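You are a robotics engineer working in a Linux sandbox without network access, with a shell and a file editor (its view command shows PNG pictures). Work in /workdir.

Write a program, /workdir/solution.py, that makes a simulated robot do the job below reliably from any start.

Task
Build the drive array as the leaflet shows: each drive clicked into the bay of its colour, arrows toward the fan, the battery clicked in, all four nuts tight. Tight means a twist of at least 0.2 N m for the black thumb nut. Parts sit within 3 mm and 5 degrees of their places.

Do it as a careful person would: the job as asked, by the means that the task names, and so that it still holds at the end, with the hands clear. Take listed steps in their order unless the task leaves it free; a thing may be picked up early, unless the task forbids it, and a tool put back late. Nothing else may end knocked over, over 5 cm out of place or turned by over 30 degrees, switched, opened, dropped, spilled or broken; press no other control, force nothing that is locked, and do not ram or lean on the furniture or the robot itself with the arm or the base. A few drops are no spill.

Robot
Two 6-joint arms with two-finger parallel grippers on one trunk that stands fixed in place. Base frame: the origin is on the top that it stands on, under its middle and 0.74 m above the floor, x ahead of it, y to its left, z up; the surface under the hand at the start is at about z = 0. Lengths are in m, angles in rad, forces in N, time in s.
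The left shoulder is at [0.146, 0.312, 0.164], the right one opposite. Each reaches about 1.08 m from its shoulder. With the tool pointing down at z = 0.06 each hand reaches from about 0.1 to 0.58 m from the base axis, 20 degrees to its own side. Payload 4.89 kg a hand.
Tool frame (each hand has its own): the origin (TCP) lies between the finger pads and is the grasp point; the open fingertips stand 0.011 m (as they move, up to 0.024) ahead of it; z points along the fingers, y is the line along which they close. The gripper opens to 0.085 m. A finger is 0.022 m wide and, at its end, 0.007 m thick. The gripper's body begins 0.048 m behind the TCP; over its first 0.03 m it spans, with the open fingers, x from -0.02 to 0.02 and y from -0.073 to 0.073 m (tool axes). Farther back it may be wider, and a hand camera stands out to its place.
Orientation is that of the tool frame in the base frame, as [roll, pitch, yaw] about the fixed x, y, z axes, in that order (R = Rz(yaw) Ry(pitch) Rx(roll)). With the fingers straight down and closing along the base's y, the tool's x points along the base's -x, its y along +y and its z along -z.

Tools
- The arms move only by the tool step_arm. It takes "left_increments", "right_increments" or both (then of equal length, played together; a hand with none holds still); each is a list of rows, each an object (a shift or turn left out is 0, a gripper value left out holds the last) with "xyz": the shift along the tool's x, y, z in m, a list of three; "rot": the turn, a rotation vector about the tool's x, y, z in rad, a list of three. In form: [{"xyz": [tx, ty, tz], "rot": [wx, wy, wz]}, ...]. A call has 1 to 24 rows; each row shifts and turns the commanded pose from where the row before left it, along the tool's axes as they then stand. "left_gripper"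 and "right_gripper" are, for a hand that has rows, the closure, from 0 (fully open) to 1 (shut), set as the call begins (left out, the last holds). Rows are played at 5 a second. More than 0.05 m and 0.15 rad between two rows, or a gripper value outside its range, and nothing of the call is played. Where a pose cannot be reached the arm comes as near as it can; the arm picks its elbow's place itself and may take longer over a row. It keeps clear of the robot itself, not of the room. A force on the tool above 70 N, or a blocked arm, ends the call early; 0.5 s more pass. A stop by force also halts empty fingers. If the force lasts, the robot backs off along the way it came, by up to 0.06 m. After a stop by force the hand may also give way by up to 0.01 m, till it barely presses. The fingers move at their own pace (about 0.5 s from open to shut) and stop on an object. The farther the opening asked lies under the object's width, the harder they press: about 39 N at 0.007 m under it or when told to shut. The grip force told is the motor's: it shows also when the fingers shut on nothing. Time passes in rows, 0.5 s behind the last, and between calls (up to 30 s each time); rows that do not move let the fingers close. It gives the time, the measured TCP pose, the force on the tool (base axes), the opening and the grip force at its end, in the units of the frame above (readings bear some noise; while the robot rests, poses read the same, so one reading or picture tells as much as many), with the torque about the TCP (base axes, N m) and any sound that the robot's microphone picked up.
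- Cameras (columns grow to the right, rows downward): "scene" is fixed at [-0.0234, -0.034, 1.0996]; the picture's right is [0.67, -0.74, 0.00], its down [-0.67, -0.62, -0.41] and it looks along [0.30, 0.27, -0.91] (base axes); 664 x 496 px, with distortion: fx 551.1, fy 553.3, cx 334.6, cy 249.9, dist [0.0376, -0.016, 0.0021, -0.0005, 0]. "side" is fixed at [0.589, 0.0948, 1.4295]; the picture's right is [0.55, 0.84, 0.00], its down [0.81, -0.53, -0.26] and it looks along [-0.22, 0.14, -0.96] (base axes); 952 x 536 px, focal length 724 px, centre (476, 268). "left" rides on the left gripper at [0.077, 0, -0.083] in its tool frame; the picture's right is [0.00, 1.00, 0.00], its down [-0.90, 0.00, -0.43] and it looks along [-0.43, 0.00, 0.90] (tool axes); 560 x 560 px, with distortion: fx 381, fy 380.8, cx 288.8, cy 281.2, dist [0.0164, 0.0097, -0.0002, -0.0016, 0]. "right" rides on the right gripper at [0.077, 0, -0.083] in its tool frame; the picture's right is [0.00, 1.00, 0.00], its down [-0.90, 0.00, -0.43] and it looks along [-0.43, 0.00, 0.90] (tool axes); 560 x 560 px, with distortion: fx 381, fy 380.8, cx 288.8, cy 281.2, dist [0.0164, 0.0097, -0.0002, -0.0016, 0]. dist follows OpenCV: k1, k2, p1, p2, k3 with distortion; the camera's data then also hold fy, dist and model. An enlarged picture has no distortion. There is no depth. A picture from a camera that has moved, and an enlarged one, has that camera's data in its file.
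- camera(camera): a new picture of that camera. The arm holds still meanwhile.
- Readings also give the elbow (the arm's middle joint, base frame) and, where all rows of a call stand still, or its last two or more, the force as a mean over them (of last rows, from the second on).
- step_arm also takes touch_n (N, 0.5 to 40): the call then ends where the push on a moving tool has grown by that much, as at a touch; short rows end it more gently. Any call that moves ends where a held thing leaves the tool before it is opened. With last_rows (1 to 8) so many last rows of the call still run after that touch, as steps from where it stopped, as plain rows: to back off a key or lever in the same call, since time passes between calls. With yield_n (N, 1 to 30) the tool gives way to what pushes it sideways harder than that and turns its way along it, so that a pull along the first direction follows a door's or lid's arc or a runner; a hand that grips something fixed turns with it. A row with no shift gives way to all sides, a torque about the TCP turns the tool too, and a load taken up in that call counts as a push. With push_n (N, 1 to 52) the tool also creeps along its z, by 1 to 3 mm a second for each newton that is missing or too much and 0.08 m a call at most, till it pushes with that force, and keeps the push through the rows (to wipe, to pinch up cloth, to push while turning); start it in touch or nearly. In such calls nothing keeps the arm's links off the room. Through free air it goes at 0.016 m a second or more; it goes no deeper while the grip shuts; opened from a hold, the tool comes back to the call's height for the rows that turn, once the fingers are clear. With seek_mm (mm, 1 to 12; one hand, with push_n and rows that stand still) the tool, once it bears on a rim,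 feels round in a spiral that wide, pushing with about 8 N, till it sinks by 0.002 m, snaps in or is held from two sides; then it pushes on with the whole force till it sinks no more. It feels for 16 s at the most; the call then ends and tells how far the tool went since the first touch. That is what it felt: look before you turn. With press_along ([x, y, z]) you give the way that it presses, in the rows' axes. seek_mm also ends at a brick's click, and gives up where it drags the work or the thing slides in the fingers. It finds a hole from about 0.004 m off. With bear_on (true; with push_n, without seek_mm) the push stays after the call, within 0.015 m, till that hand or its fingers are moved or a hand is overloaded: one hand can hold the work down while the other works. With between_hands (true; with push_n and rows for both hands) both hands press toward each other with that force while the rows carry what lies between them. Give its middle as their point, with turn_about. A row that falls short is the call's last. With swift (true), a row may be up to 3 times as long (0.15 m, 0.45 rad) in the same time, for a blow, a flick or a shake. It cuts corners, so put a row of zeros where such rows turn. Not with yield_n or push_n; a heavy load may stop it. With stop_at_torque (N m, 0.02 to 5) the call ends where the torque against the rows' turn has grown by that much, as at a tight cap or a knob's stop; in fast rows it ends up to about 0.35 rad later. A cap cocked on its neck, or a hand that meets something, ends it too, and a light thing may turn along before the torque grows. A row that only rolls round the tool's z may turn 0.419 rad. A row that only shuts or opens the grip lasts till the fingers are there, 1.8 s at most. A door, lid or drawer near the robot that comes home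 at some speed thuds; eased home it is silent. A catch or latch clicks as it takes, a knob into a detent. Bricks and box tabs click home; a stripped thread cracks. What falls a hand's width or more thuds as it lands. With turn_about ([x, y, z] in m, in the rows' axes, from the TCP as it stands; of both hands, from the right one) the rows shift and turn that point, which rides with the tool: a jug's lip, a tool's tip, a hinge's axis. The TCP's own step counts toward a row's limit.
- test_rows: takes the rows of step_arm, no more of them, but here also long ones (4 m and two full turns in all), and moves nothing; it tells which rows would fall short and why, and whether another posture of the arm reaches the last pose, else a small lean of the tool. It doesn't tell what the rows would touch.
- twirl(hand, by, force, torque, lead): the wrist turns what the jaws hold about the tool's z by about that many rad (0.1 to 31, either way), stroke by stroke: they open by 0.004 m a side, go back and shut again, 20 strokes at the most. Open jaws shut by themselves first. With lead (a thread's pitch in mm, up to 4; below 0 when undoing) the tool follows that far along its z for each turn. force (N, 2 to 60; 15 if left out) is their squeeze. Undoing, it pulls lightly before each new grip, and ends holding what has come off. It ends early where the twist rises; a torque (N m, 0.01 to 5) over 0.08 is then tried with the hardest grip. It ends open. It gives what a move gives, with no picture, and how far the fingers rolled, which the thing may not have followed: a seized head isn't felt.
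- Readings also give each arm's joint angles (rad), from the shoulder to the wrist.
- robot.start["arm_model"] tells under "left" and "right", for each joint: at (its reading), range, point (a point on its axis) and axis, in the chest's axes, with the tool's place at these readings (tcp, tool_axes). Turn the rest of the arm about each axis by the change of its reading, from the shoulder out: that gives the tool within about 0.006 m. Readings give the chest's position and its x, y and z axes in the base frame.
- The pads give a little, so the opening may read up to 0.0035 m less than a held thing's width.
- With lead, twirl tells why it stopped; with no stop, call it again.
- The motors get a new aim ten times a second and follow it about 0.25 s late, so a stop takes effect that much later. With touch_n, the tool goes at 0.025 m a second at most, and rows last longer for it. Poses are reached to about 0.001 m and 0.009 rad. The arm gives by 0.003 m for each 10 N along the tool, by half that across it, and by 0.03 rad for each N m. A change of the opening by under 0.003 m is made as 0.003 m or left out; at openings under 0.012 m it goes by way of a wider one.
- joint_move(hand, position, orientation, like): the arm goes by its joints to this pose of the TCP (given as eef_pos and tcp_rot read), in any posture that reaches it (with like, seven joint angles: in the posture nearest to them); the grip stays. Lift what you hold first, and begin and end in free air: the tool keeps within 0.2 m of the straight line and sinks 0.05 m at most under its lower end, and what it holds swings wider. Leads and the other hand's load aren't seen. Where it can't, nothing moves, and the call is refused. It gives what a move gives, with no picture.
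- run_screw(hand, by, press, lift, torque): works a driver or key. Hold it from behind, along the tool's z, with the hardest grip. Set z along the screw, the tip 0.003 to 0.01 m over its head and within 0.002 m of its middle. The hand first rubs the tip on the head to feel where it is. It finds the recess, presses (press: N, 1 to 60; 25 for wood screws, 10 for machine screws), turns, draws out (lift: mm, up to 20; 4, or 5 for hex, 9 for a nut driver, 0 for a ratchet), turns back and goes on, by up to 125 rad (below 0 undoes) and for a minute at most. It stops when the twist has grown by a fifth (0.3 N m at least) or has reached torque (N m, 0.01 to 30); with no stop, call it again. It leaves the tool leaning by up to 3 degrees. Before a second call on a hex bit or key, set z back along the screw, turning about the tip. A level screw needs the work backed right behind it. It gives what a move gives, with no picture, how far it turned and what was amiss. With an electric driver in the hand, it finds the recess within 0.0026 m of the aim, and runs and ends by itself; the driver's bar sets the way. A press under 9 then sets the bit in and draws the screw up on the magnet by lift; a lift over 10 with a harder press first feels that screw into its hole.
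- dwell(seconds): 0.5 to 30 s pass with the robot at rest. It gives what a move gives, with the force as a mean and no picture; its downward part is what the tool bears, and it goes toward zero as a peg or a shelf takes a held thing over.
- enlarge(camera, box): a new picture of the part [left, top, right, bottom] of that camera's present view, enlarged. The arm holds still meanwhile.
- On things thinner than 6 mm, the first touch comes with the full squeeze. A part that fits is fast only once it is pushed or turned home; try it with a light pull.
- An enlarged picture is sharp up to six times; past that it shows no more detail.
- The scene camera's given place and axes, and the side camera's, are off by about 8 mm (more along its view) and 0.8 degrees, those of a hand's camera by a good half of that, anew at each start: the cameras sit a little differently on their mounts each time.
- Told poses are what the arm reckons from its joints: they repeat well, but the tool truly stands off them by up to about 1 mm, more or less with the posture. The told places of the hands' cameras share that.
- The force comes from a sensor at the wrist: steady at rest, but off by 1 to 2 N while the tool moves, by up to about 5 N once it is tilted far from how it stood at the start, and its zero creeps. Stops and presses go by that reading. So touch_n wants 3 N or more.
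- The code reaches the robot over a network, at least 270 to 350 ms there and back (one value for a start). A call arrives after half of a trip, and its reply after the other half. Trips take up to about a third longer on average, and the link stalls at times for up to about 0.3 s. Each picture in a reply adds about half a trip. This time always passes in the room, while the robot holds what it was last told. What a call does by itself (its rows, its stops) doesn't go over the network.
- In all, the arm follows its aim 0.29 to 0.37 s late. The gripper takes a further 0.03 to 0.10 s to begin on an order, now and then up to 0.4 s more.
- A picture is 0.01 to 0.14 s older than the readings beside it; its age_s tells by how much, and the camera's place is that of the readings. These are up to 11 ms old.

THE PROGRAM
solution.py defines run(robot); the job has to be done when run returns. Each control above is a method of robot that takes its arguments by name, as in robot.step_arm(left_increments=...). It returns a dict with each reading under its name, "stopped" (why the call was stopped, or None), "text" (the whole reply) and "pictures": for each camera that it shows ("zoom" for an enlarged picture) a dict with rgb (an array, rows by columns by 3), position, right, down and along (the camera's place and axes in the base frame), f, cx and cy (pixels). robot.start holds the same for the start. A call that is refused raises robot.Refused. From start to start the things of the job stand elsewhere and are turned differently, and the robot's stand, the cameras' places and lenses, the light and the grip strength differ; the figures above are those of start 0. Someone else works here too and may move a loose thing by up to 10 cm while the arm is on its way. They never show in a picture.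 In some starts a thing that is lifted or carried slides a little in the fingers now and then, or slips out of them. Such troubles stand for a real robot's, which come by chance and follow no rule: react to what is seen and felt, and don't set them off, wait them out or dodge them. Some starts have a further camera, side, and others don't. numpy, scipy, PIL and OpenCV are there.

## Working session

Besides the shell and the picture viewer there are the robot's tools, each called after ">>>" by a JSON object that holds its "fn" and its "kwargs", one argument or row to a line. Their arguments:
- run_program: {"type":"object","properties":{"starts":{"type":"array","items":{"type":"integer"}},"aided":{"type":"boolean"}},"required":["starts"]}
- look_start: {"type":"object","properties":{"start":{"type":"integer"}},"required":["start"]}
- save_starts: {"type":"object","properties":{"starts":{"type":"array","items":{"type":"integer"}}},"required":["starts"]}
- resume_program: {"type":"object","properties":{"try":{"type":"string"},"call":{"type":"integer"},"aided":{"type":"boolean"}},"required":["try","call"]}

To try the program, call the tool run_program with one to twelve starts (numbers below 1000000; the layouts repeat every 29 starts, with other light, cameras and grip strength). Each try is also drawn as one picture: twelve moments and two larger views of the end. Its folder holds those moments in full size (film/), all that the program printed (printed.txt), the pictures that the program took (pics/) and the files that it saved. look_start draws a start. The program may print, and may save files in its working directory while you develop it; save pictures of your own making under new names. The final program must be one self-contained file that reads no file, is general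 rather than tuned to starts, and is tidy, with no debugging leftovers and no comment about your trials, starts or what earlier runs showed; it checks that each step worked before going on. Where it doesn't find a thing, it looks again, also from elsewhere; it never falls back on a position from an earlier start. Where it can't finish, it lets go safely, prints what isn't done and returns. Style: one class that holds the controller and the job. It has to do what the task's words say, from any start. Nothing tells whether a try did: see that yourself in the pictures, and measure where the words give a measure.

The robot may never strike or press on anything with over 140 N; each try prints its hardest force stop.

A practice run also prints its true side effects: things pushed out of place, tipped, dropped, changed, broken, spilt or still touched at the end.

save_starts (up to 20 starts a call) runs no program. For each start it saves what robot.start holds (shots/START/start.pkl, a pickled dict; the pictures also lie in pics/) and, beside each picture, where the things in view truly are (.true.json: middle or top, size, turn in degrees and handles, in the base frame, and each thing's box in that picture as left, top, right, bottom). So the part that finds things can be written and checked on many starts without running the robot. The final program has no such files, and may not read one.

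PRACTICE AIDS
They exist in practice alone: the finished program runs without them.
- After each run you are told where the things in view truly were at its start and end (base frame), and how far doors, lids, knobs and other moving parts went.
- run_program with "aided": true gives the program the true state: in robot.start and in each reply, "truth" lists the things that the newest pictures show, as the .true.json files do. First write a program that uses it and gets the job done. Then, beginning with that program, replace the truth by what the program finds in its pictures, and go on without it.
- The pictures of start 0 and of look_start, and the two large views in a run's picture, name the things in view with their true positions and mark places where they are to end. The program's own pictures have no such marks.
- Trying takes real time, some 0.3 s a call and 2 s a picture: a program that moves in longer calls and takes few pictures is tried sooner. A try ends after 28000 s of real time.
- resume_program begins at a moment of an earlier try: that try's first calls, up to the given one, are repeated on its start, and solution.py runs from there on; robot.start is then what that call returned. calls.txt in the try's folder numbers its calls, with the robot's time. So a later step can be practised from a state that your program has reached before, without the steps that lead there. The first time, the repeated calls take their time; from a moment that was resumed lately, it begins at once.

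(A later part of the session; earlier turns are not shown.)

```bash
cd /workdir; cat > tr.py <<'E'
import json,glob,sys,pickle,numpy as np
def truth(s):
    th={}
    for f in sorted(glob.glob(f'/workdir/shots/{s}/pics/*.true.json')):
        for t in json.load(open(f))['things']:
            th[(t['name'],tuple(t['centre']))]=t
    return [th[k] for k in sorted(th)]
def start(s): return pickle.load(open(f'/workdir/shots/{s}/start.pkl','rb'))
if __name__=='__main__':
  for s in range(31):
    T=truth(s); st=start(s)
    y=[t for t in T if t['name']=='yellow drive']
    print('==',s,list(st['pictures'])[3:],len(T), 'L',st['left_eef_pos'],'R',st['right_eef_pos'])
    for nm in ['yellow drive','blue drive','red drive','green drive','orange battery','black fan cassette','white dust filter','silver top plate','silver sleeve','black thumb nut']:
        print('    ',nm[-14:].ljust(14),'; '.join('%.3f %.3f %.3f y%d t%d'%(*t['centre'],t['yaw'],t['tilt']) for t in T if t['name']==nm))
E
python3 tr.py | sed -n '89,400p'
```

```text
== 8 ['side'] 16 L [0.5205, 0.2081, 0.3203] R [0.4742, -0.2993, 0.3434]
     yellow drive   0.240 0.270 0.061 y-90 t0
     blue drive     0.240 0.310 0.061 y-90 t0
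     red drive      0.240 0.350 0.061 y-90 t0
     green drive    0.240 0.390 0.061 y-90 t0
     orange battery 0.349 0.355 0.045 y47 t0
     k fan cassette 0.375 -0.105 0.058 y-90 t0
     te dust filter 0.375 -0.165 0.062 y-90 t0
     lver top plate 0.378 0.090 0.029 y-90 t0
     silver sleeve  0.195 -0.155 0.052 y-90 t0; 0.195 -0.100 0.052 y-90 t0; 0.260 -0.155 0.052 y-90 t0; 0.260 -0.100 0.052 y-90 t0
     lack thumb nut 0.049 -0.196 0.008 y-47 t0; 0.118 -0.068 0.008 y6 t0; 0.280 -0.264 0.008 y-140 t0; 0.360 -0.232 0.017 y-49 t0
== 9 ['side'] 16 L [0.5527, 0.0963, 0.3195] R [0.6093, -0.4012, 0.327]
     yellow drive   0.240 0.270 0.061 y-90 t0
     blue drive     0.240 0.310 0.061 y-90 t0
     red drive      0.240 0.350 0.061 y-90 t0
     green drive    0.240 0.390 0.061 y-90 t0
     orange battery 0.396 0.290 0.045 y161 t0
     k fan cassette 0.303 -0.100 0.058 y-7 t0
     te dust filter 0.375 -0.165 0.062 y-90 t0
     lver top plate 0.378 0.090 0.029 y-90 t0
     silver sleeve  0.195 -0.155 0.052 y-90 t0; 0.195 -0.100 0.052 y-90 t0; 0.260 -0.155 0.052 y-90 t0; 0.260 -0.100 0.052 y-90 t0
     lack thumb nut 0.098 -0.223 0.008 y-139 t0; 0.197 -0.242 0.017 y10 t0; 0.274 -0.235 0.017 y148 t0; 0.374 -0.265 0.013 y-177 t90
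== 10 ['side'] 16 L [0.4011, 0.5255, 0.3466] R [0.5599, -0.0424, 0.333]
     yellow drive   0.290 0.420 0.061 y-90 t0
     blue drive     0.290 0.460 0.061 y-90 t0
     red drive      0.290 0.500 0.061 y-90 t0
     green drive    0.290 0.540 0.061 y-90 t0
     orange battery 0.493 0.484 0.045 y173 t0
     k fan cassette 0.425 0.045 0.058 y-90 t0
     te dust filter 0.425 -0.015 0.062 y-90 t0
     lver top plate 0.428 0.240 0.029 y-90 t0
     silver sleeve  0.245 -0.005 0.052 y-90 t0; 0.245 0.050 0.052 y-90 t0; 0.310 -0.005 0.052 y-90 t0; 0.310 0.050 0.052 y-90 t0
     lack thumb nut 0.097 -0.029 0.008 y120 t0; 0.097 0.105 0.008 y122 t0; 0.227 -0.115 0.008 y-120 t0; 0.294 -0.112 0.010 y36 t17
== 11 ['side'] 16 L [0.5471, 0.125, 0.3033] R [0.4865, -0.2798, 0.3353]
     yellow drive   0.240 0.270 0.061 y-90 t0
     blue drive     0.240 0.310 0.061 y-90 t0
     red drive      0.240 0.350 0.061 y-90 t0
     green drive    0.240 0.390 0.061 y-90 t0
     orange battery 0.414 0.283 0.045 y113 t0
     k fan cassette 0.375 -0.105 0.058 y-90 t0
     te dust filter 0.375 -0.165 0.062 y-90 t0
     lver top plate 0.378 0.090 0.029 y-90 t0
     silver sleeve  0.195 -0.155 0.052 y-90 t0; 0.195 -0.100 0.052 y-90 t0; 0.260 -0.155 0.052 y-90 t0; 0.260 -0.100 0.052 y-90 t0
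     lack thumb nut 0.018 -0.197 0.008 y-112 t0; 0.071 -0.196 0.008 y-73 t0; 0.080 -0.053 0.008 y27 t0; 0.366 -0.270 0.012 y100 t43
== 12 ['side'] 16 L [0.5486, 0.1189, 0.3167] R [0.6219, -0.3353, 0.3133]
     yellow drive   0.240 0.270 0.061 y-90 t0
     blue drive     0.240 0.310 0.061 y-90 t0
     red drive      0.240 0.350 0.061 y-90 t0
     green drive    0.240 0.390 0.061 y-90 t0
     orange battery 0.417 0.293 0.045 y162 t0
     k fan cassette 0.375 -0.105 0.058 y-90 t0
     te dust filter 0.375 -0.165 0.062 y-90 t0
     lver top plate 0.378 0.090 0.029 y-90 t0
     silver sleeve  0.195 -0.155 0.052 y-90 t0; 0.195 -0.100 0.052 y-90 t0; 0.260 -0.155 0.052 y-90 t0; 0.260 -0.100 0.052 y-90 t0
     lack thumb nut 0.053 -0.213 0.008 y18 t0; 0.076 -0.111 0.008 y2 t0; 0.324 -0.270 0.010 y73 t20; 0.381 -0.246 0.017 y93 t0
== 13 ['side'] 16 L [0.5565, 0.0706, 0.3303] R [0.6063, -0.3567, 0.2961]
     yellow drive   0.240 0.270 0.061 y-90 t0
     blue drive     0.240 0.310 0.061 y-90 t0
     red drive      0.240 0.350 0.061 y-90 t0
     green drive    0.240 0.390 0.061 y-90 t0
     orange battery 0.324 0.367 0.045 y175 t0
     k fan cassette 0.375 -0.105 0.058 y-90 t0
     te dust filter 0.375 -0.165 0.062 y-90 t0
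     lver top plate 0.378 0.090 0.029 y-90 t0
     silver sleeve  0.195 -0.155 0.052 y-90 t0; 0.195 -0.100 0.052 y-90 t0; 0.260 -0.155 0.052 y-90 t0; 0.260 -0.100 0.052 y-90 t0
     lack thumb nut 0.037 -0.205 0.008 y-90 t0; 0.145 -0.214 0.010 y114 t20; 0.286 -0.249 0.017 y38 t0; 0.353 -0.268 0.010 y87 t19
== 14 ['side'] 16 L [0.4696, 0.3061, 0.3095] R [0.6534, -0.2818, 0.272]
     yellow drive   0.290 0.370 0.061 y-90 t0
     blue drive     0.290 0.410 0.061 y-90 t0
     red drive      0.290 0.450 0.061 y-90 t0
     green drive    0.290 0.490 0.061 y-90 t0
     orange battery 0.468 0.376 0.045 y-102 t0
     k fan cassette 0.425 -0.005 0.058 y-90 t0
     te dust filter 0.425 -0.065 0.062 y-90 t0
     lver top plate 0.428 0.190 0.029 y-90 t0
     silver sleeve  0.245 -0.055 0.052 y-90 t0; 0.245 0.000 0.052 y-90 t0; 0.310 -0.055 0.052 y-90 t0; 0.310 0.000 0.052 y-90 t0
     lack thumb nut 0.119 -0.064 0.008 y-35 t0; 0.159 -0.130 0.008 y-52 t0; 0.182 -0.007 0.008 y120 t0; 0.448 -0.160 0.012 y96 t39
== 15 ['side'] 16 L [0.6292, 0.354, 0.3099] R [0.6322, -0.2723, 0.2878]
     yellow drive   0.240 0.320 0.061 y-90 t0
     blue drive     0.240 0.360 0.061 y-90 t0
     red drive      0.240 0.400 0.061 y-90 t0
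     green drive    0.240 0.440 0.061 y-90 t0
     orange battery 0.360 0.332 0.045 y-93 t0
     k fan cassette 0.375 -0.055 0.058 y-90 t0
     te dust filter 0.375 -0.115 0.062 y-90 t0
     lver top plate 0.378 0.140 0.029 y-90 t0
     silver sleeve  0.195 -0.105 0.052 y-90 t0; 0.195 -0.050 0.052 y-90 t0; 0.260 -0.105 0.052 y-90 t0; 0.260 -0.050 0.052 y-90 t0
     lack thumb nut 0.104 -0.094 0.008 y-98 t0; 0.130 -0.092 0.015 y-73 t135; 0.327 -0.175 0.017 y-167 t0; 0.394 -0.182 0.017 y-34 t0
== 16 ['side'] 16 L [0.6001, 0.2338, 0.3352] R [0.5766, -0.3219, 0.292]
     yellow drive   0.240 0.270 0.061 y-90 t0
     blue drive     0.240 0.310 0.061 y-90 t0
     red drive      0.240 0.350 0.061 y-90 t0
     green drive    0.240 0.390 0.061 y-90 t0
     orange battery 0.359 0.339 0.045 y95 t0
     k fan cassette 0.375 -0.105 0.058 y-90 t0
     te dust filter 0.375 -0.165 0.062 y-90 t0
     lver top plate 0.378 0.090 0.029 y-90 t0
     silver sleeve  0.195 -0.155 0.052 y-90 t0; 0.195 -0.100 0.052 y-90 t0; 0.260 -0.155 0.052 y-90 t0; 0.260 -0.100 0.052 y-90 t0
     lack thumb nut 0.035 -0.181 0.008 y142 t0; 0.117 -0.171 0.008 y2 t0; 0.134 -0.048 0.008 y84 t0; 0.171 -0.208 0.017 y175 t0
== 17 ['side'] 16 L [0.5714, 0.2842, 0.3658] R [0.6538, -0.2818, 0.2716]
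     yellow drive   0.290 0.320 0.061 y-90 t0
     blue drive     0.290 0.360 0.061 y-90 t0
     red drive      0.290 0.400 0.061 y-90 t0
     green drive    0.290 0.440 0.061 y-90 t0
     orange battery 0.411 0.429 0.045 y131 t0
     k fan cassette 0.425 -0.055 0.058 y-90 t0
     te dust filter 0.425 -0.115 0.062 y-90 t0
     lver top plate 0.428 0.140 0.029 y-90 t0
     silver sleeve  0.245 -0.105 0.052 y-90 t0; 0.245 -0.050 0.052 y-90 t0; 0.310 -0.105 0.052 y-90 t0; 0.310 -0.050 0.052 y-90 t0
     lack thumb nut 0.159 -0.099 0.008 y7 t0; 0.212 -0.143 0.017 y-70 t0; 0.269 -0.157 0.017 y-95 t0; 0.392 -0.219 0.010 y-82 t18
== 18 ['side'] 16 L [0.4948, 0.2646, 0.3202] R [0.6533, -0.282, 0.2719]
     yellow drive   0.290 0.370 0.061 y-90 t0
     blue drive     0.290 0.410 0.061 y-90 t0
     red drive      0.290 0.450 0.061 y-90 t0
     green drive    0.290 0.490 0.061 y-90 t0
     orange battery 0.489 0.391 0.045 y24 t0
     k fan cassette 0.425 -0.005 0.058 y-90 t0
     te dust filter 0.425 -0.065 0.062 y-90 t0
     lver top plate 0.428 0.190 0.029 y-90 t0
     silver sleeve  0.245 -0.055 0.052 y-90 t0; 0.245 0.000 0.052 y-90 t0; 0.310 -0.055 0.052 y-90 t0; 0.310 0.000 0.052 y-90 t0
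     lack thumb nut 0.138 0.043 0.008 y-134 t0; 0.253 -0.124 0.017 y-115 t0; 0.312 -0.167 0.010 y-119 t16; 0.370 -0.170 0.010 y-103 t19
== 19 ['side'] 16 L [0.5904, 0.068, 0.2982] R [0.4985, -0.3968, 0.3162]
     yellow drive   0.240 0.270 0.061 y-90 t0
     blue drive     0.240 0.310 0.061 y-90 t0
     red drive      0.240 0.350 0.061 y-90 t0
     green drive    0.240 0.390 0.061 y-90 t0
     orange battery 0.360 0.383 0.045 y-13 t0
     k fan cassette 0.375 -0.105 0.058 y-90 t0
     te dust filter 0.375 -0.165 0.062 y-90 t0
     lver top plate 0.378 0.090 0.029 y-90 t0
     silver sleeve  0.195 -0.155 0.052 y-90 t0; 0.195 -0.100 0.052 y-90 t0; 0.260 -0.155 0.052 y-90 t0; 0.260 -0.100 0.052 y-90 t0
     lack thumb nut 0.053 -0.235 0.008 y-35 t0; 0.072 -0.116 0.008 y144 t0; 0.286 -0.271 0.010 y-33 t20; 0.341 -0.234 0.017 y28 t0
== 20 ['side'] 16 L [0.5367, 0.4982, 0.326] R [0.4744, -0.0145, 0.3477]
     yellow drive   0.290 0.420 0.061 y-90 t0
     blue drive     0.290 0.460 0.061 y-90 t0
     red drive      0.290 0.500 0.061 y-90 t0
     green drive    0.290 0.540 0.061 y-90 t0
     orange battery 0.377 0.496 0.045 y-159 t0
     k fan cassette 0.425 0.045 0.058 y-90 t0
     te dust filter 0.425 -0.015 0.062 y-90 t0
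     lver top plate 0.428 0.240 0.029 y-90 t0
     silver sleeve  0.245 -0.005 0.052 y-90 t0; 0.245 0.050 0.052 y-90 t0; 0.310 -0.005 0.052 y-90 t0; 0.310 0.050 0.052 y-90 t0
     lack thumb nut 0.040 0.088 0.008 y-125 t0; 0.224 -0.068 0.017 y38 t0; 0.234 -0.152 0.012 y83 t42; 0.311 -0.118 0.008 y-109 t0
== 21 ['side'] 16 L [0.2611, 0.3962, 0.2778] R [0.3814, 0.0754, 0.3655]
     yellow drive   0.290 0.420 0.061 y-90 t0
     blue drive     0.290 0.460 0.061 y-90 t0
     red drive      0.290 0.500 0.061 y-90 t0
     green drive    0.290 0.540 0.061 y-90 t0
     orange battery 0.449 0.476 0.045 y-51 t0
     k fan cassette 0.085 0.059 0.049 y-6 t0
     te dust filter 0.425 -0.015 0.062 y-90 t0
     lver top plate 0.428 0.240 0.029 y-90 t0
     silver sleeve  0.245 -0.005 0.052 y-90 t0; 0.245 0.050 0.052 y-90 t0; 0.310 -0.005 0.052 y-90 t0; 0.310 0.050 0.052 y-90 t0
     lack thumb nut 0.079 -0.116 0.008 y-167 t0; 0.145 0.056 0.008 y-72 t0; 0.246 -0.078 0.017 y-18 t0; 0.312 -0.095 0.017 y101 t0
== 22 ['side'] 16 L [0.6785, 0.4205, 0.2823] R [0.6534, -0.2818, 0.2816]
     yellow drive   0.290 0.370 0.061 y-90 t0
     blue drive     0.290 0.410 0.061 y-90 t0
     red drive      0.290 0.450 0.061 y-90 t0
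     green drive    0.290 0.490 0.061 y-90 t0
     orange battery 0.428 0.483 0.045 y-126 t0
     k fan cassette 0.341 -0.130 0.058 y148 t0
     te dust filter 0.425 -0.065 0.062 y-90 t0
     lver top plate 0.428 0.190 0.029 y-90 t0
     silver sleeve  0.245 -0.055 0.052 y-90 t0; 0.245 0.000 0.052 y-90 t0; 0.310 -0.055 0.052 y-90 t0; 0.310 0.000 0.052 y-90 t0
     lack thumb nut 0.137 -0.080 0.008 y1 t0; 0.155 0.028 0.008 y171 t0; 0.230 -0.170 0.013 y54 t61; 0.464 -0.126 0.017 y-114 t0
== 23 ['side'] 16 L [0.4664, 0.0908, 0.361] R [0.5682, -0.4384, 0.2721]
     yellow drive   0.240 0.270 0.061 y-90 t0
     blue drive     0.240 0.310 0.061 y-90 t0
     red drive      0.240 0.350 0.061 y-90 t0
     green drive    0.240 0.390 0.061 y-90 t0
     orange battery 0.418 0.280 0.045 y91 t0
     k fan cassette 0.375 -0.105 0.058 y-90 t0
     te dust filter 0.375 -0.165 0.062 y-90 t0
     lver top plate 0.378 0.090 0.029 y-90 t0
     silver sleeve  0.195 -0.155 0.052 y-90 t0; 0.195 -0.100 0.052 y-90 t0; 0.260 -0.155 0.052 y-90 t0; 0.260 -0.100 0.052 y-90 t0
     lack thumb nut 0.121 -0.159 0.008 y71 t0; 0.124 -0.053 0.008 y-77 t0; 0.278 -0.263 0.008 y156 t0
== 24 ['side'] 16 L [0.545, 0.1335, 0.2748] R [0.5005, -0.2546, 0.3632]
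     yellow drive   0.240 0.270 0.061 y-90 t0
     blue drive     0.240 0.310 0.061 y-90 t0
     red drive      0.240 0.350 0.061 y-90 t0
     green drive    0.240 0.390 0.061 y-90 t0
     orange battery 0.398 0.313 0.045 y-164 t0
     k fan cassette 0.375 -0.105 0.058 y-90 t0
     te dust filter 0.375 -0.165 0.062 y-90 t0
     lver top plate 0.378 0.090 0.029 y-90 t0
     silver sleeve  0.195 -0.155 0.052 y-90 t0; 0.195 -0.100 0.052 y-90 t0; 0.260 -0.155 0.052 y-90 t0; 0.260 -0.100 0.052 y-90 t0
     lack thumb nut 0.063 -0.059 0.008 y-74 t0; 0.165 -0.249 0.017 y-117 t0; 0.301 -0.150 0.017 y47 t0; 0.425 -0.263 0.008 y67 t0
== 25 ['side'] 16 L [0.5654, 0.2255, 0.3286] R [0.5791, -0.3258, 0.2592]
     yellow drive   0.290 0.270 0.061 y-90 t0
     blue drive     0.290 0.310 0.061 y-90 t0
     red drive      0.290 0.350 0.061 y-90 t0
     green drive    0.290 0.390 0.061 y-90 t0
     orange battery 0.462 0.321 0.045 y136 t0
     k fan cassette 0.425 -0.105 0.058 y-90 t0
     te dust filter 0.425 -0.165 0.062 y-90 t0
     lver top plate 0.428 0.090 0.029 y-90 t0
     silver sleeve  0.245 -0.155 0.052 y-90 t0; 0.245 -0.100 0.052 y-90 t0; 0.310 -0.155 0.052 y-90 t0; 0.310 -0.100 0.052 y-90 t0
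     lack thumb nut 0.124 -0.194 0.008 y91 t0; 0.314 -0.228 0.017 y-159 t0; 0.353 -0.115 0.017 y-36 t0; 0.375 -0.236 0.017 y25 t0
== 26 ['side'] 16 L [0.4687, 0.412, 0.2914] R [0.4743, 0.0156, 0.3229]
     yellow drive   0.290 0.420 0.061 y-90 t0
     blue drive     0.290 0.460 0.061 y-90 t0
     red drive      0.290 0.500 0.061 y-90 t0
     green drive    0.290 0.540 0.061 y-90 t0
     orange battery 0.387 0.493 0.045 y157 t0
     k fan cassette 0.472 -0.087 0.058 y-170 t0
     te dust filter 0.425 -0.015 0.062 y-90 t0
     lver top plate 0.428 0.240 0.029 y-90 t0
     silver sleeve  0.245 -0.005 0.052 y-90 t0; 0.245 0.050 0.052 y-90 t0; 0.310 -0.005 0.052 y-90 t0; 0.310 0.050 0.052 y-90 t0
     lack thumb nut 0.066 0.106 0.008 y-24 t0; 0.132 0.043 0.008 y148 t0; 0.210 -0.099 0.017 y75 t0; 0.364 -0.091 0.017 y-139 t0
== 27 ['side'] 16 L [0.551, 0.106, 0.3151] R [0.5324, -0.3806, 0.3442]
     yellow drive   0.240 0.270 0.061 y-90 t0
     blue drive     0.240 0.310 0.061 y-90 t0
     red drive      0.240 0.350 0.061 y-90 t0
     green drive    0.240 0.390 0.061 y-90 t0
     orange battery 0.328 0.313 0.045 y-43 t0
     k fan cassette 0.375 -0.105 0.058 y-90 t0
     te dust filter 0.375 -0.165 0.062 y-90 t0
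     lver top plate 0.378 0.090 0.029 y-90 t0
     silver sleeve  0.195 -0.155 0.052 y-90 t0; 0.195 -0.100 0.052 y-90 t0; 0.260 -0.155 0.052 y-90 t0; 0.260 -0.100 0.052 y-90 t0
     lack thumb nut 0.013 -0.258 0.008 y-18 t0; 0.020 -0.119 0.008 y57 t0; 0.081 -0.076 0.008 y-14 t0; 0.292 -0.261 0.010 y-51 t18
== 28 ['side'] 16 L [0.6424, 0.0786, 0.2721] R [0.5953, -0.4075, 0.3405]
     yellow drive   0.240 0.270 0.061 y-90 t0
     blue drive     0.240 0.310 0.061 y-90 t0
     red drive      0.240 0.350 0.061 y-90 t0
     green drive    0.240 0.390 0.061 y-90 t0
     orange battery 0.368 0.388 0.045 y-99 t0
     k fan cassette 0.375 -0.105 0.058 y-90 t0
     te dust filter 0.375 -0.165 0.062 y-90 t0
     lver top plate 0.378 0.090 0.029 y-90 t0
     silver sleeve  0.195 -0.155 0.052 y-90 t0; 0.195 -0.100 0.052 y-90 t0; 0.260 -0.155 0.052 y-90 t0; 0.260 -0.100 0.052 y-90 t0
     lack thumb nut 0.116 -0.143 0.008 y26 t0; 0.212 -0.260 0.010 y-78 t19; 0.274 -0.235 0.017 y59 t0; 0.375 -0.215 0.017 y-90 t0
== 29 ['side'] 16 L [0.3297, 0.4545, 0.2805] R [0.5608, 0.0029, 0.308]
     yellow drive   0.290 0.420 0.061 y-90 t0
     blue drive     0.290 0.460 0.061 y-90 t0
     red drive      0.290 0.500 0.061 y-90 t0
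     green drive    0.290 0.540 0.061 y-90 t0
     orange battery 0.388 0.476 0.045 y-105 t0
     k fan cassette 0.425 0.045 0.058 y-90 t0
     te dust filter 0.425 -0.015 0.062 y-90 t0
     lver top plate 0.428 0.240 0.029 y-90 t0
     silver sleeve  0.245 -0.005 0.052 y-90 t0; 0.245 0.050 0.052 y-90 t0; 0.310 -0.005 0.052 y-90 t0; 0.310 0.050 0.052 y-90 t0
     lack thumb nut 0.074 0.229 0.008 y36 t0; 0.137 -0.002 0.008 y38 t0; 0.359 -0.110 0.010 y-76 t20; 0.458 -0.124 0.015 y-165 t128
== 30 ['side'] 16 L [0.5361, 0.1662, 0.3481] R [0.4722, -0.3033, 0.3165]
     yellow drive   0.240 0.270 0.061 y-90 t0
     blue drive     0.240 0.310 0.061 y-90 t0
     red drive      0.240 0.350 0.061 y-90 t0
     green drive    0.240 0.390 0.061 y-90 t0
     orange battery 0.349 0.346 0.045 y162 t0
     k fan cassette 0.375 -0.105 0.058 y-90 t0
     te dust filter 0.375 -0.165 0.062 y-90 t0
     lver top plate 0.378 0.090 0.029 y-90 t0
     silver sleeve  0.195 -0.155 0.052 y-90 t0; 0.195 -0.100 0.052 y-90 t0; 0.260 -0.155 0.052 y-90 t0; 0.260 -0.100 0.052 y-90 t0
     lack thumb nut 0.098 -0.119 0.008 y-149 t0; 0.241 -0.228 0.017 y-116 t0; 0.303 -0.238 0.017 y-73 t0; 0.423 -0.229 0.017 y137 t0
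```

```bash
cd /workdir; mkdir -p v; cat > sheet.py <<'E'
import sys,cv2,numpy as np
from tr import *
def sheet(ims,cols,out,scale=1):
    h=max(i.shape[0] for i in ims); w=max(i.shape[1] for i in ims)
    rows=(len(ims)+cols-1)//cols
    S=np.zeros((rows*h,cols*w,3),np.uint8)
    for k,i in enumerate(ims):
        S[k//cols*h:k//cols*h+i.shape[0],k%cols*w:k%cols*w+i.shape[1]]=i
    if scale!=1: S=cv2.resize(S,None,fx=scale,fy=scale,interpolation=cv2.INTER_AREA if scale<1 else cv2.INTER_CUBIC)
    cv2.imwrite(out,S)
if __name__=='__main__':
    cam=sys.argv[1]; ims=[]
    for s in sys.argv[4:]:
        im=start(s)['pictures'][cam]['rgb'][...,::-1].copy()
        cv2.putText(im,s,(5,25),0,1,(0,255,255),2); ims.append(im)
    sheet(ims,int(sys.argv[2]),sys.argv[3])
E
python3 sheet.py scene 3 v/a.png 0 1 2 3 4 5; python3 sheet.py side 2 v/b.png 1 2 3 4 5 6; python3 sheet.py left 3 v/c.png 1 2 3 4 5 6
```

```text
(no output)
```

View /workdir/v/a.png

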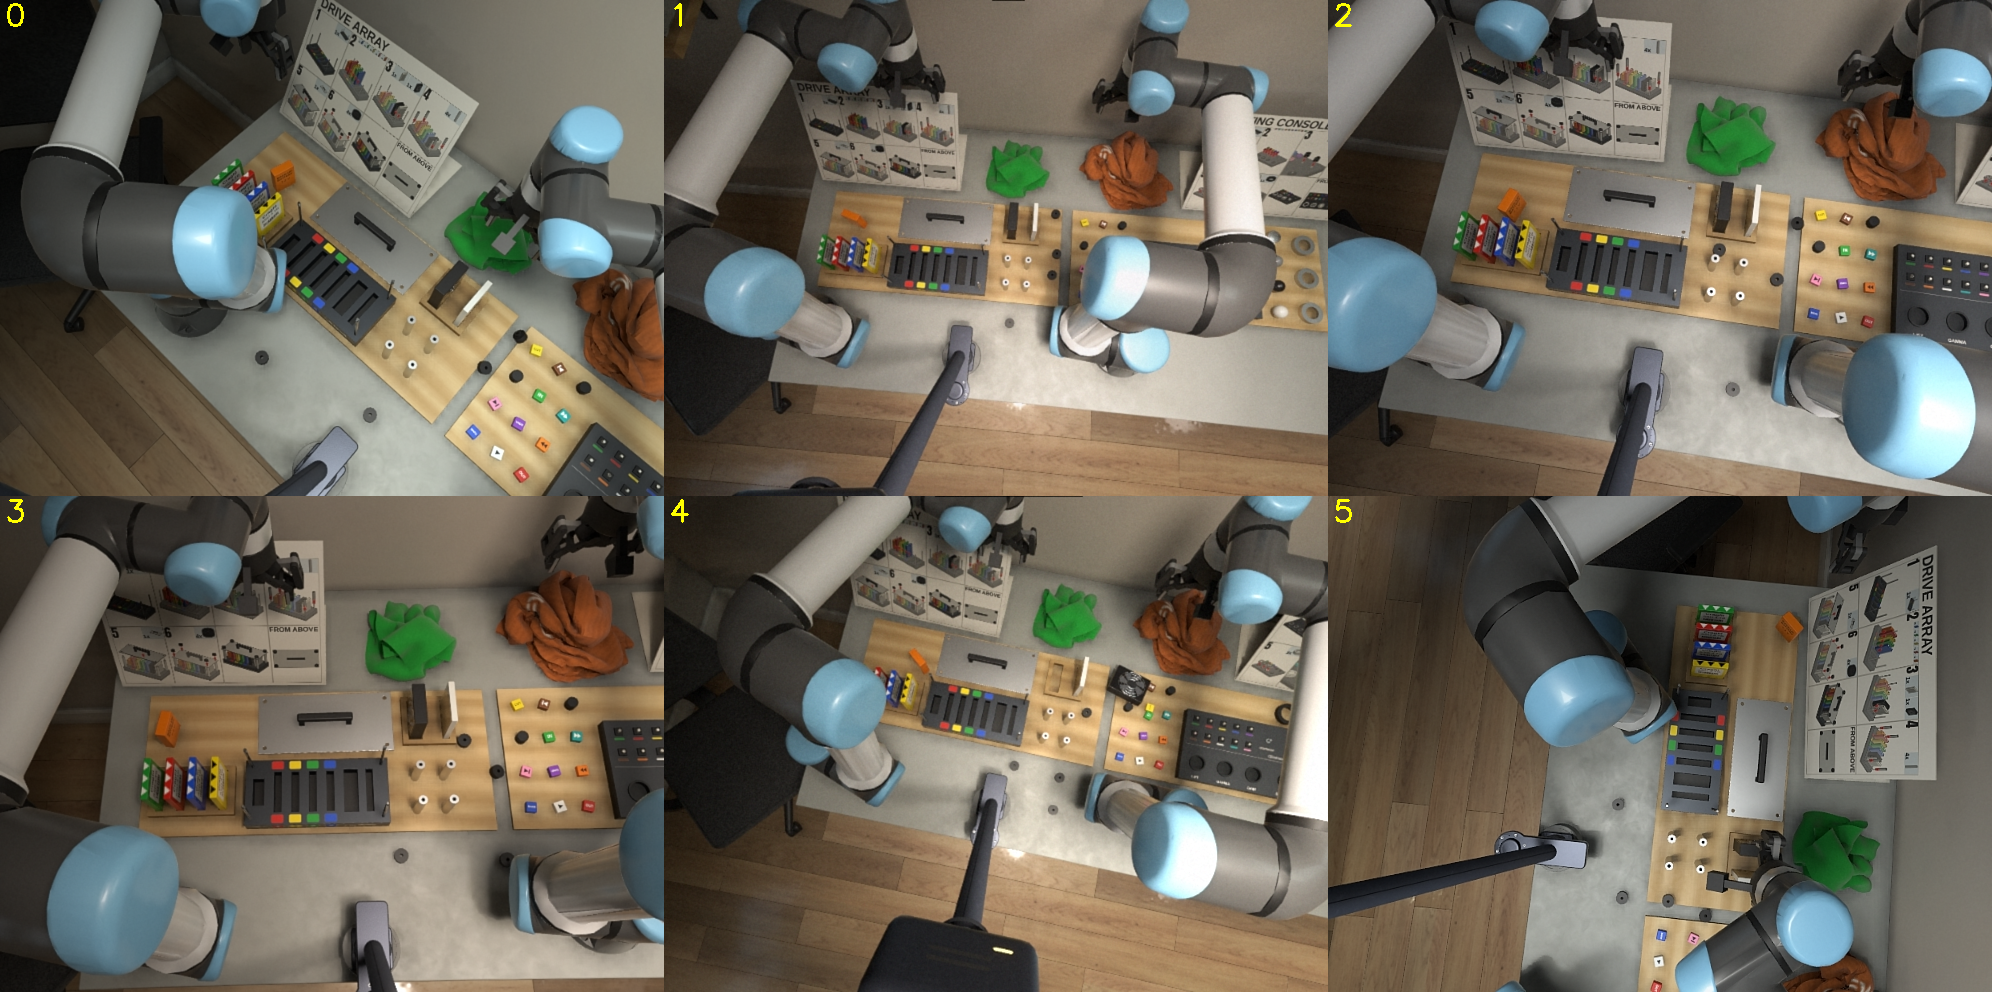

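View /workdir/v/b.png

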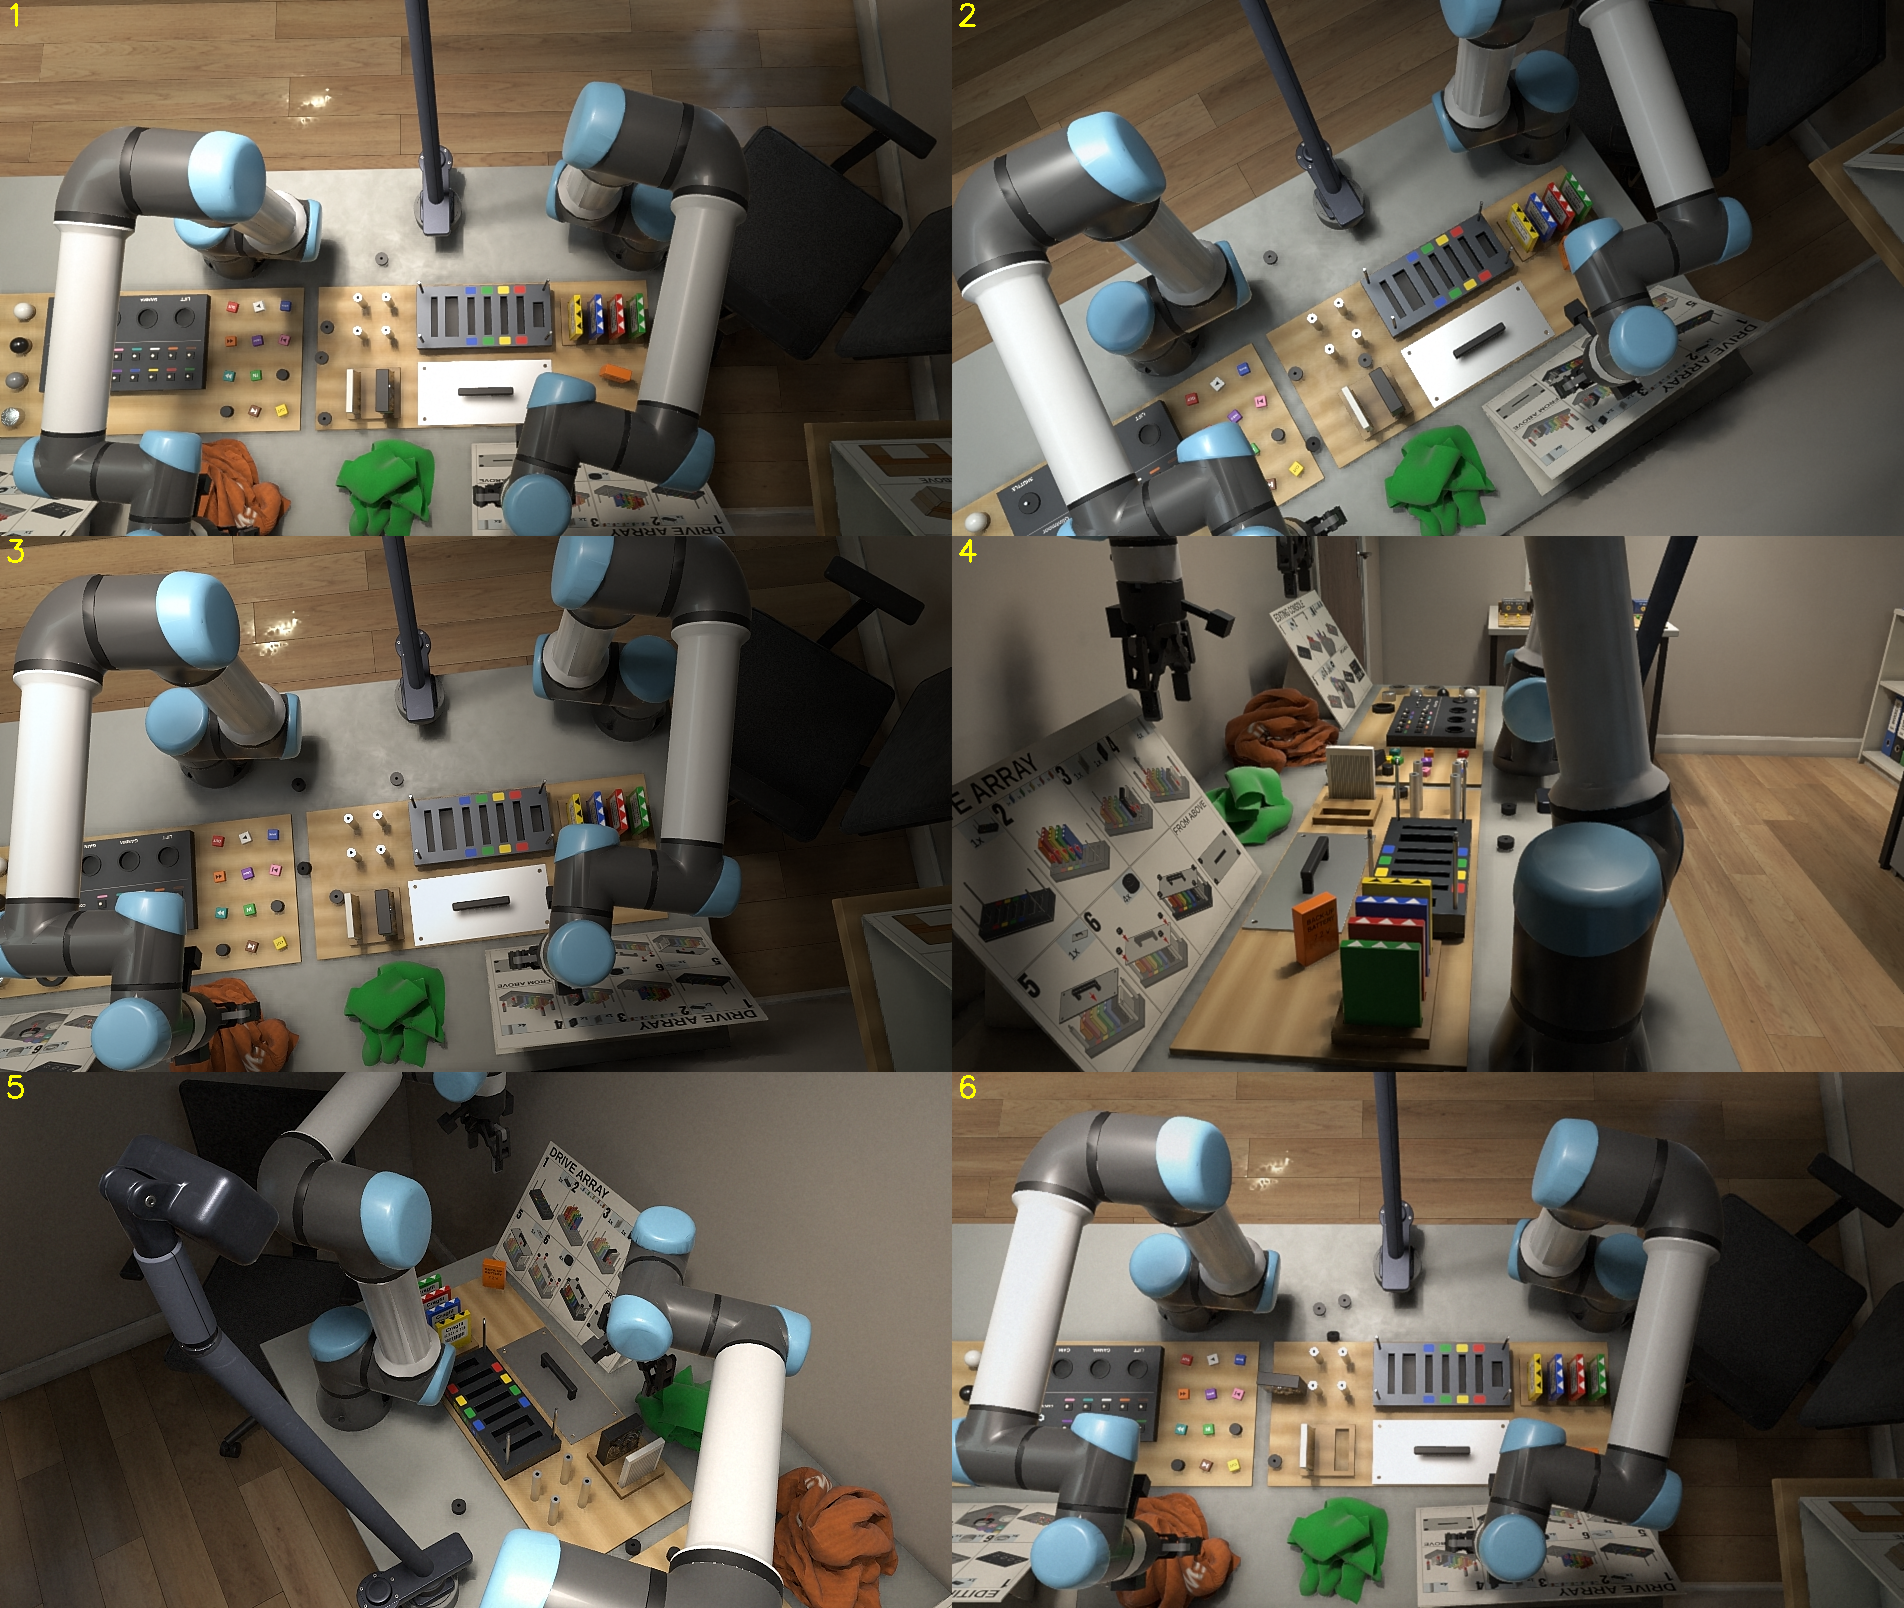

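View /workdir/v/c.png

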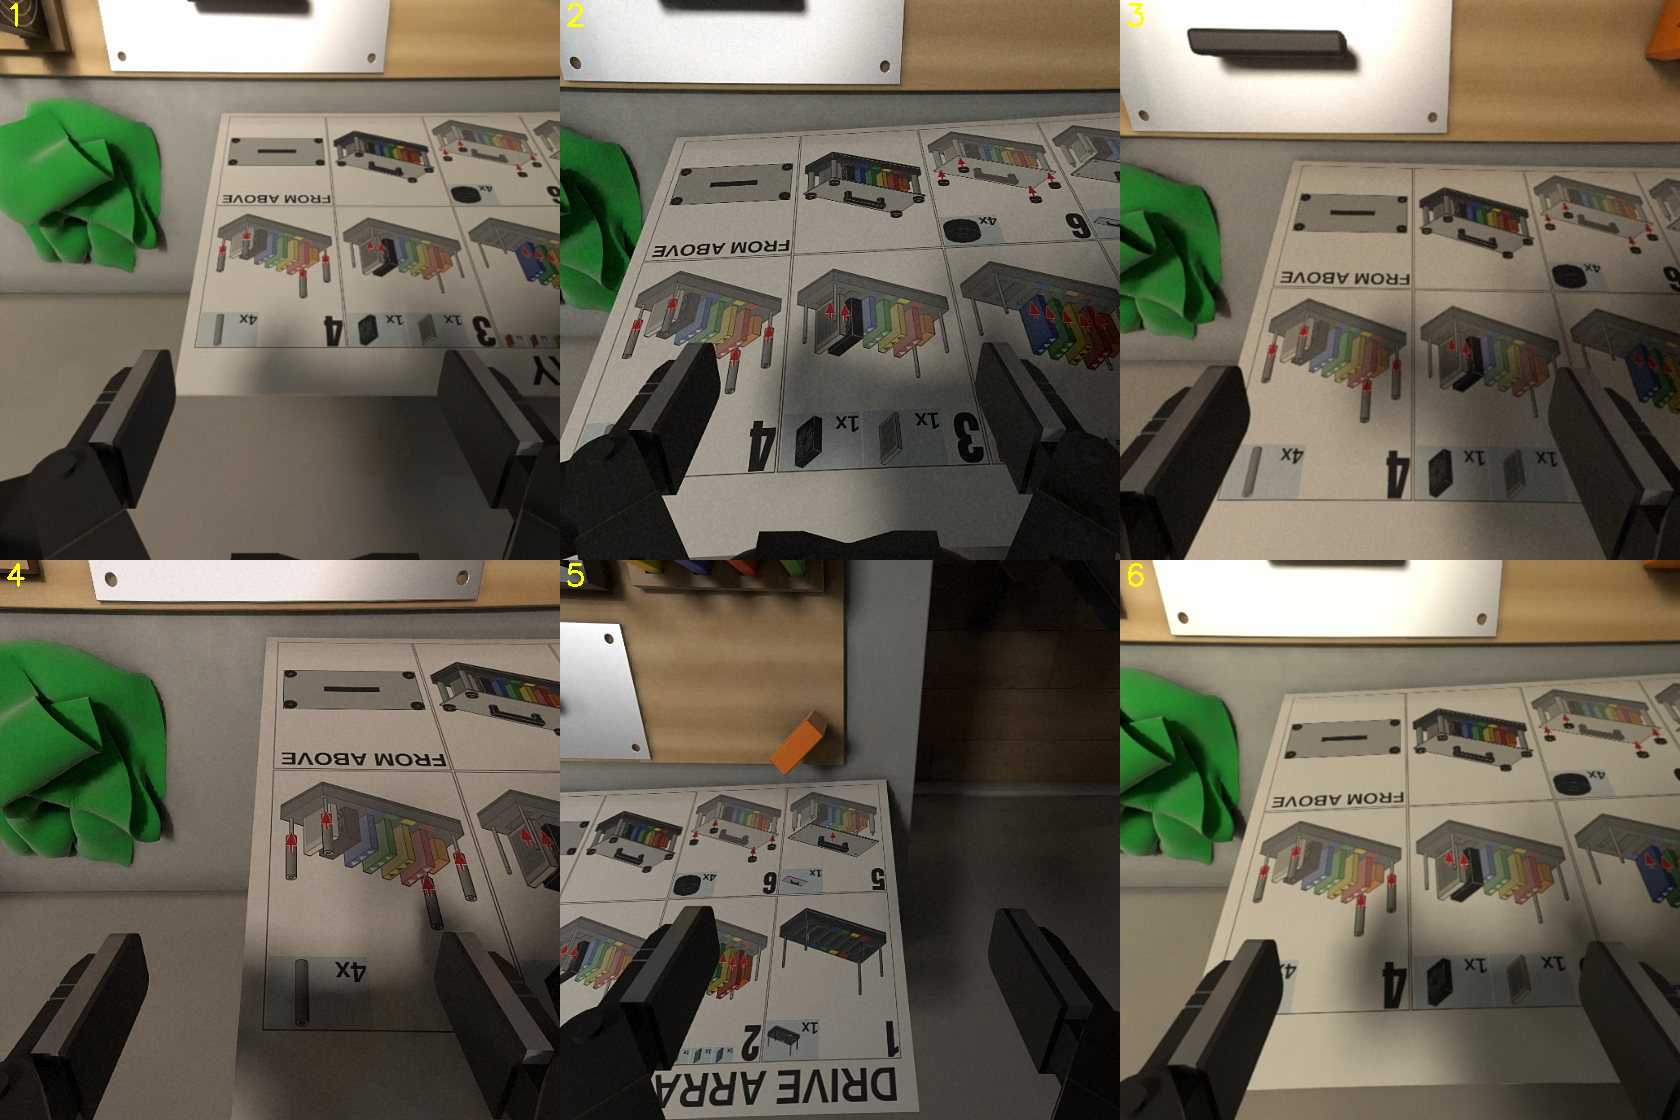

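```bash
cd /workdir; cat > lib0.py <<'E'
import numpy as np, time
from scipy.spatial.transform import Rotation as Rot
def down(yaw=0.0, tilt=0.0):
    R=np.array([[-1,0,0],[0,1,0],[0,0,-1.0]])
    return Rot.from_euler('z',yaw).as_matrix()@R@Rot.from_euler('y',tilt).as_matrix()
class B:
    def __init__(s,robot):
        s.r=robot; s.last=robot.start
    def pose(s,h):
        return np.array(s.last[h+'_eef_pos']),Rot.from_euler('xyz',s.last[h+'_tcp_rot']).as_matrix()
    def rows(s,p0,R0,p1,R1,step=0.045,turn=0.14,n=None):
        rv=Rot.from_matrix(R0.T@R1).as_rotvec()
        n=n or max(1,int(np.ceil(max(np.linalg.norm(p1-p0)/step,np.linalg.norm(rv)/turn))))
        out=[];R=R0
        for i in range(n):
            out.append({'xyz':(R.T@(p1-p0)/n).tolist(),'rot':(rv/n).tolist()})
            R=R@Rot.from_rotvec(rv/n).as_matrix()
        return out
    def step(s,h,rows,grip=None,**k):
        a={h+'_increments':rows}
        if grip is not None: a[h+'_gripper']=grip
        s.last=s.r.step_arm(**a,**k); return s.last
    def move(s,h,p,R=None,grip=None,step=0.045,turn=0.14,**k):
        p0,R0=s.pose(h); R=R0 if R is None else R
        rows=s.rows(p0,R0,np.array(p,float),R,step,turn)
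        for i in range(0,len(rows),24):
            r=s.step(h,rows[i:i+24],grip,**k)
            if r['stopped']: print('STOP',r['stopped']); break
        s.rep(h); return r
    def rep(s,h,tag=''):
        l=s.last
        print(tag,h,'t',l['clock'],l[h+'_eef_pos'],l[h+'_tcp_rot'],'F',l[h+'_force'],'T',l[h+'_torque'],'gap',l[h+'_finger_gap'],l[h+'_grip_force'],'q',l[h+'_joint angles'],l['stopped'])
E
cat > e1.py <<'E'
def run(robot):
    b=B(robot)
    r=b.move('left',[0.40,0.2,0.33],down(0,0))
    print(r['text']); print(r.keys())
    b.move('right',[0.45,-0.4,0.3],down(0,0))
    r=b.move('left',[0.42,0.21,0.24],down(0,-0.6))
    r=robot.camera(camera='left'); print(r['text']); print(r.keys())
    for box in ([0,0,280,280],[280,0,560,280],[0,140,280,420],[280,140,560,420]):
        r=robot.enlarge(camera='left',box=box)
    print(r['text']); print({k:(v if k!='rgb' else v.shape) for k,v in r['pictures']['zoom'].items()})
    b.move('left',[0.30,0.09,0.2],down(0,0))
    robot.camera(camera='left')
    robot.enlarge(camera='left',box=[0,0,560,560])
    b.move('left',[0.30,0.33,0.2],down(0,0))
    robot.camera(camera='left')
    b.move('left',[0.32,0.33,0.35],down(0,0))
    b.move('right',[0.33,-0.17,0.2],down(0,0))
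    robot.camera(camera='right')
    robot.camera(camera='scene')
E
cat lib0.py e1.py > solution.py
```

```text
(no output)
```

>>> {"fn": "run_program", "kwargs": {
  "starts": [1],
  "aided": true
}}

```text
start 1: the program ran to its end; ended at 19 s after 17 calls; force stops 0; side effects: none; picture: runs/003_start1/film.png
truly, at the start (base frame, m): black fan cassette middle [0.375, -0.105, 0.058], turned -90.0 degrees; white dust filter middle [0.375, -0.165, 0.062], turned -90.0 degrees; silver top plate middle [0.378, 0.09, 0.029], turned -90.0 degrees; silver sleeve middle [0.195, -0.1, 0.052], turned -90.0 degrees; silver sleeve middle [0.195, -0.155, 0.052], turned -90.0 degrees; silver sleeve middle [0.26, -0.1, 0.052], turned -90.0 degrees; silver sleeve middle [0.26, -0.155, 0.052], turned -90.0 degrees; red drive middle [0.24, 0.35, 0.061], turned -90.0 degrees; yellow drive middle [0.24, 0.27, 0.061], turned -90.0 degrees; green drive middle [0.24, 0.39, 0.061], turned -90.0 degrees; blue drive middle [0.24, 0.31, 0.061], turned -90.0 degrees; orange battery middle [0.349, 0.346, 0.045], turned 162.0 degrees; black thumb nut middle [0.098, -0.119, 0.008], turned -149.0 degrees; black thumb nut middle [0.423, -0.229, 0.017], turned 137.0 degrees; black thumb nut middle [0.241, -0.228, 0.017], turned -116.0 degrees; black thumb nut middle [0.303, -0.238, 0.017], turned -73.0 degrees
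truly, at the end (base frame, m): black fan cassette middle [0.375, -0.105, 0.058], turned -90.0 degrees; white dust filter middle [0.375, -0.165, 0.062], turned -90.0 degrees; silver top plate middle [0.378, 0.09, 0.029], turned -90.0 degrees; silver sleeve middle [0.195, -0.1, 0.052], turned -90.0 degrees; silver sleeve middle [0.195, -0.155, 0.052], turned -90.0 degrees; silver sleeve middle [0.26, -0.1, 0.052], turned -90.0 degrees; silver sleeve middle [0.26, -0.155, 0.052], turned -90.0 degrees; red drive middle [0.24, 0.35, 0.061], turned -90.0 degrees; yellow drive middle [0.24, 0.27, 0.061], turned -90.0 degrees; green drive middle [0.24, 0.39, 0.061], turned -90.0 degrees; blue drive middle [0.24, 0.31, 0.061], turned -90.0 degrees; orange battery middle [0.349, 0.346, 0.045], turned 162.0 degrees; black thumb nut middle [0.098, -0.119, 0.008], turned -149.0 degrees; black thumb nut middle [0.423, -0.229, 0.017], turned 137.0 degrees; black thumb nut middle [0.241, -0.228, 0.017], turned -116.0 degrees; black thumb nut middle [0.303, -0.238, 0.017], turned -73.0 degrees
.002, -3.14]
left_force: [0.1, -0.2, 0.1]
left_torque: [0.04, 0.01, 0.0]
left_finger_gap: 0.0853
left_grip_force: 0.0
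left_joint angles: [0.239, -0.262, 0.0, 1.84, 1.58, 1.573, 0.239]
left_elbow: [-0.0491, 0.4389, 0.5751]
right_eef_pos: [0.6033, -0.3387, 0.2783]
right_tcp_rot: [-3.142, 0.0, -3.138]
right_force: [-0.1, 0.7, -0.2]
right_torque: [-0.08, -0.02, 0.01]
right_finger_gap: 0.0853
right_grip_force: 0.1
right_joint angles: [-0.098, 0.11, 0.0, 1.63, 1.74, 1.571, -0.099]
right_elbow: [0.107, -0.4181, 0.586]
left joints allow a turn about the tool's z of: [3.142, -2.793]
chest position: [0.0001, 0.0001, 0.1642]
chest axes: [[1.0, 0.0001, 0.0], [-0.0001, 1.0, 0.0], [0.0, 0.0, 1.0]]
dict_keys(['stopped', 'text', 'clock', 'left_eef_pos', 'left_tcp_rot', 'left_force', 'left_torque', 'left_finger_gap', 'left_grip_force', 'left_joint angles', 'left_elbow', 'right_eef_pos', 'right_tcp_rot', 'right_force', 'right_torque', 'right_finger_gap', 'right_grip_force', 'right_joint angles', 'right_elbow', "left joints allow a turn about the tool's z of", 'chest position', 'chest axes', 'truth', 'pictures'])
 right t 3.5 [0.4497, -0.3994, 0.2999] [3.14, 0.005, -3.14] F [0.5, 0.5, 0.8] T [-0.06, 0.1, 0.0] gap 0.0853 0.0 q [-0.3, -0.3, 0.0, 1.944, 1.648, 1.567, -0.302] None
 left t 5.4 [0.42, 0.2095, 0.2401] [-3.135, 0.6, -3.14] F [0.8, 0.5, 0.0] T [-0.02, 0.1, -0.02] gap 0.0853 0.0 q [0.298, -0.387, 0.0, 2.414, 2.608, 1.731, 0.248] None
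taken
dict_keys(['stopped', 'text', 'taken', 'truth', 'pictures'])
2.00 times; it has an f, cx and cy of its own
{'position': array([0.31  , 0.2108, 0.2639]), 'right': array([ 0.0017,  1.    , -0.0069]), 'down': array([0.4998, 0.0051, 0.8662]), 'along': array([ 0.8662, -0.0049, -0.4998]), 'f': 763.5, 'cx': 19.0, 'cy': 282.3, 'age_s': 0.047, 'rgb': (560, 560, 3)}
 left t 9.9 [0.2999, 0.0905, 0.2003] [3.138, 0.003, -3.138] F [-0.1, 0.0, 0.1] T [0.0, 0.01, 0.0] gap 0.0853 0.1 q [0.609, -0.192, 0.0, 2.126, 1.932, 1.576, 0.613] None
 left t 13.2 [0.3008, 0.33, 0.1987] [-3.138, -0.002, 3.136] F [0.1, 0.0, -0.1] T [-0.01, 0.0, -0.02] gap 0.0853 0.1 q [-0.194, -0.686, 0.0, 2.389, 1.702, 1.567, -0.197] None
 left t 15.5 [0.3208, 0.3292, 0.3503] [-3.141, 0.002, -3.138] F [0.3, -0.5, 0.0] T [0.07, 0.05, 0.0] gap 0.0853 0.0 q [-0.173, -0.609, 0.0, 1.976, 1.368, 1.571, -0.169] None
 right t 17.9 [0.331, -0.1703, 0.1993] [-3.138, 0.002, 3.135] F [0.0, 0.0, 0.2] T [-0.01, 0.0, 0.03] gap 0.0853 0.1 q [0.375, -0.302, 0.0, 2.206, 1.904, 1.574, 0.382] None
```

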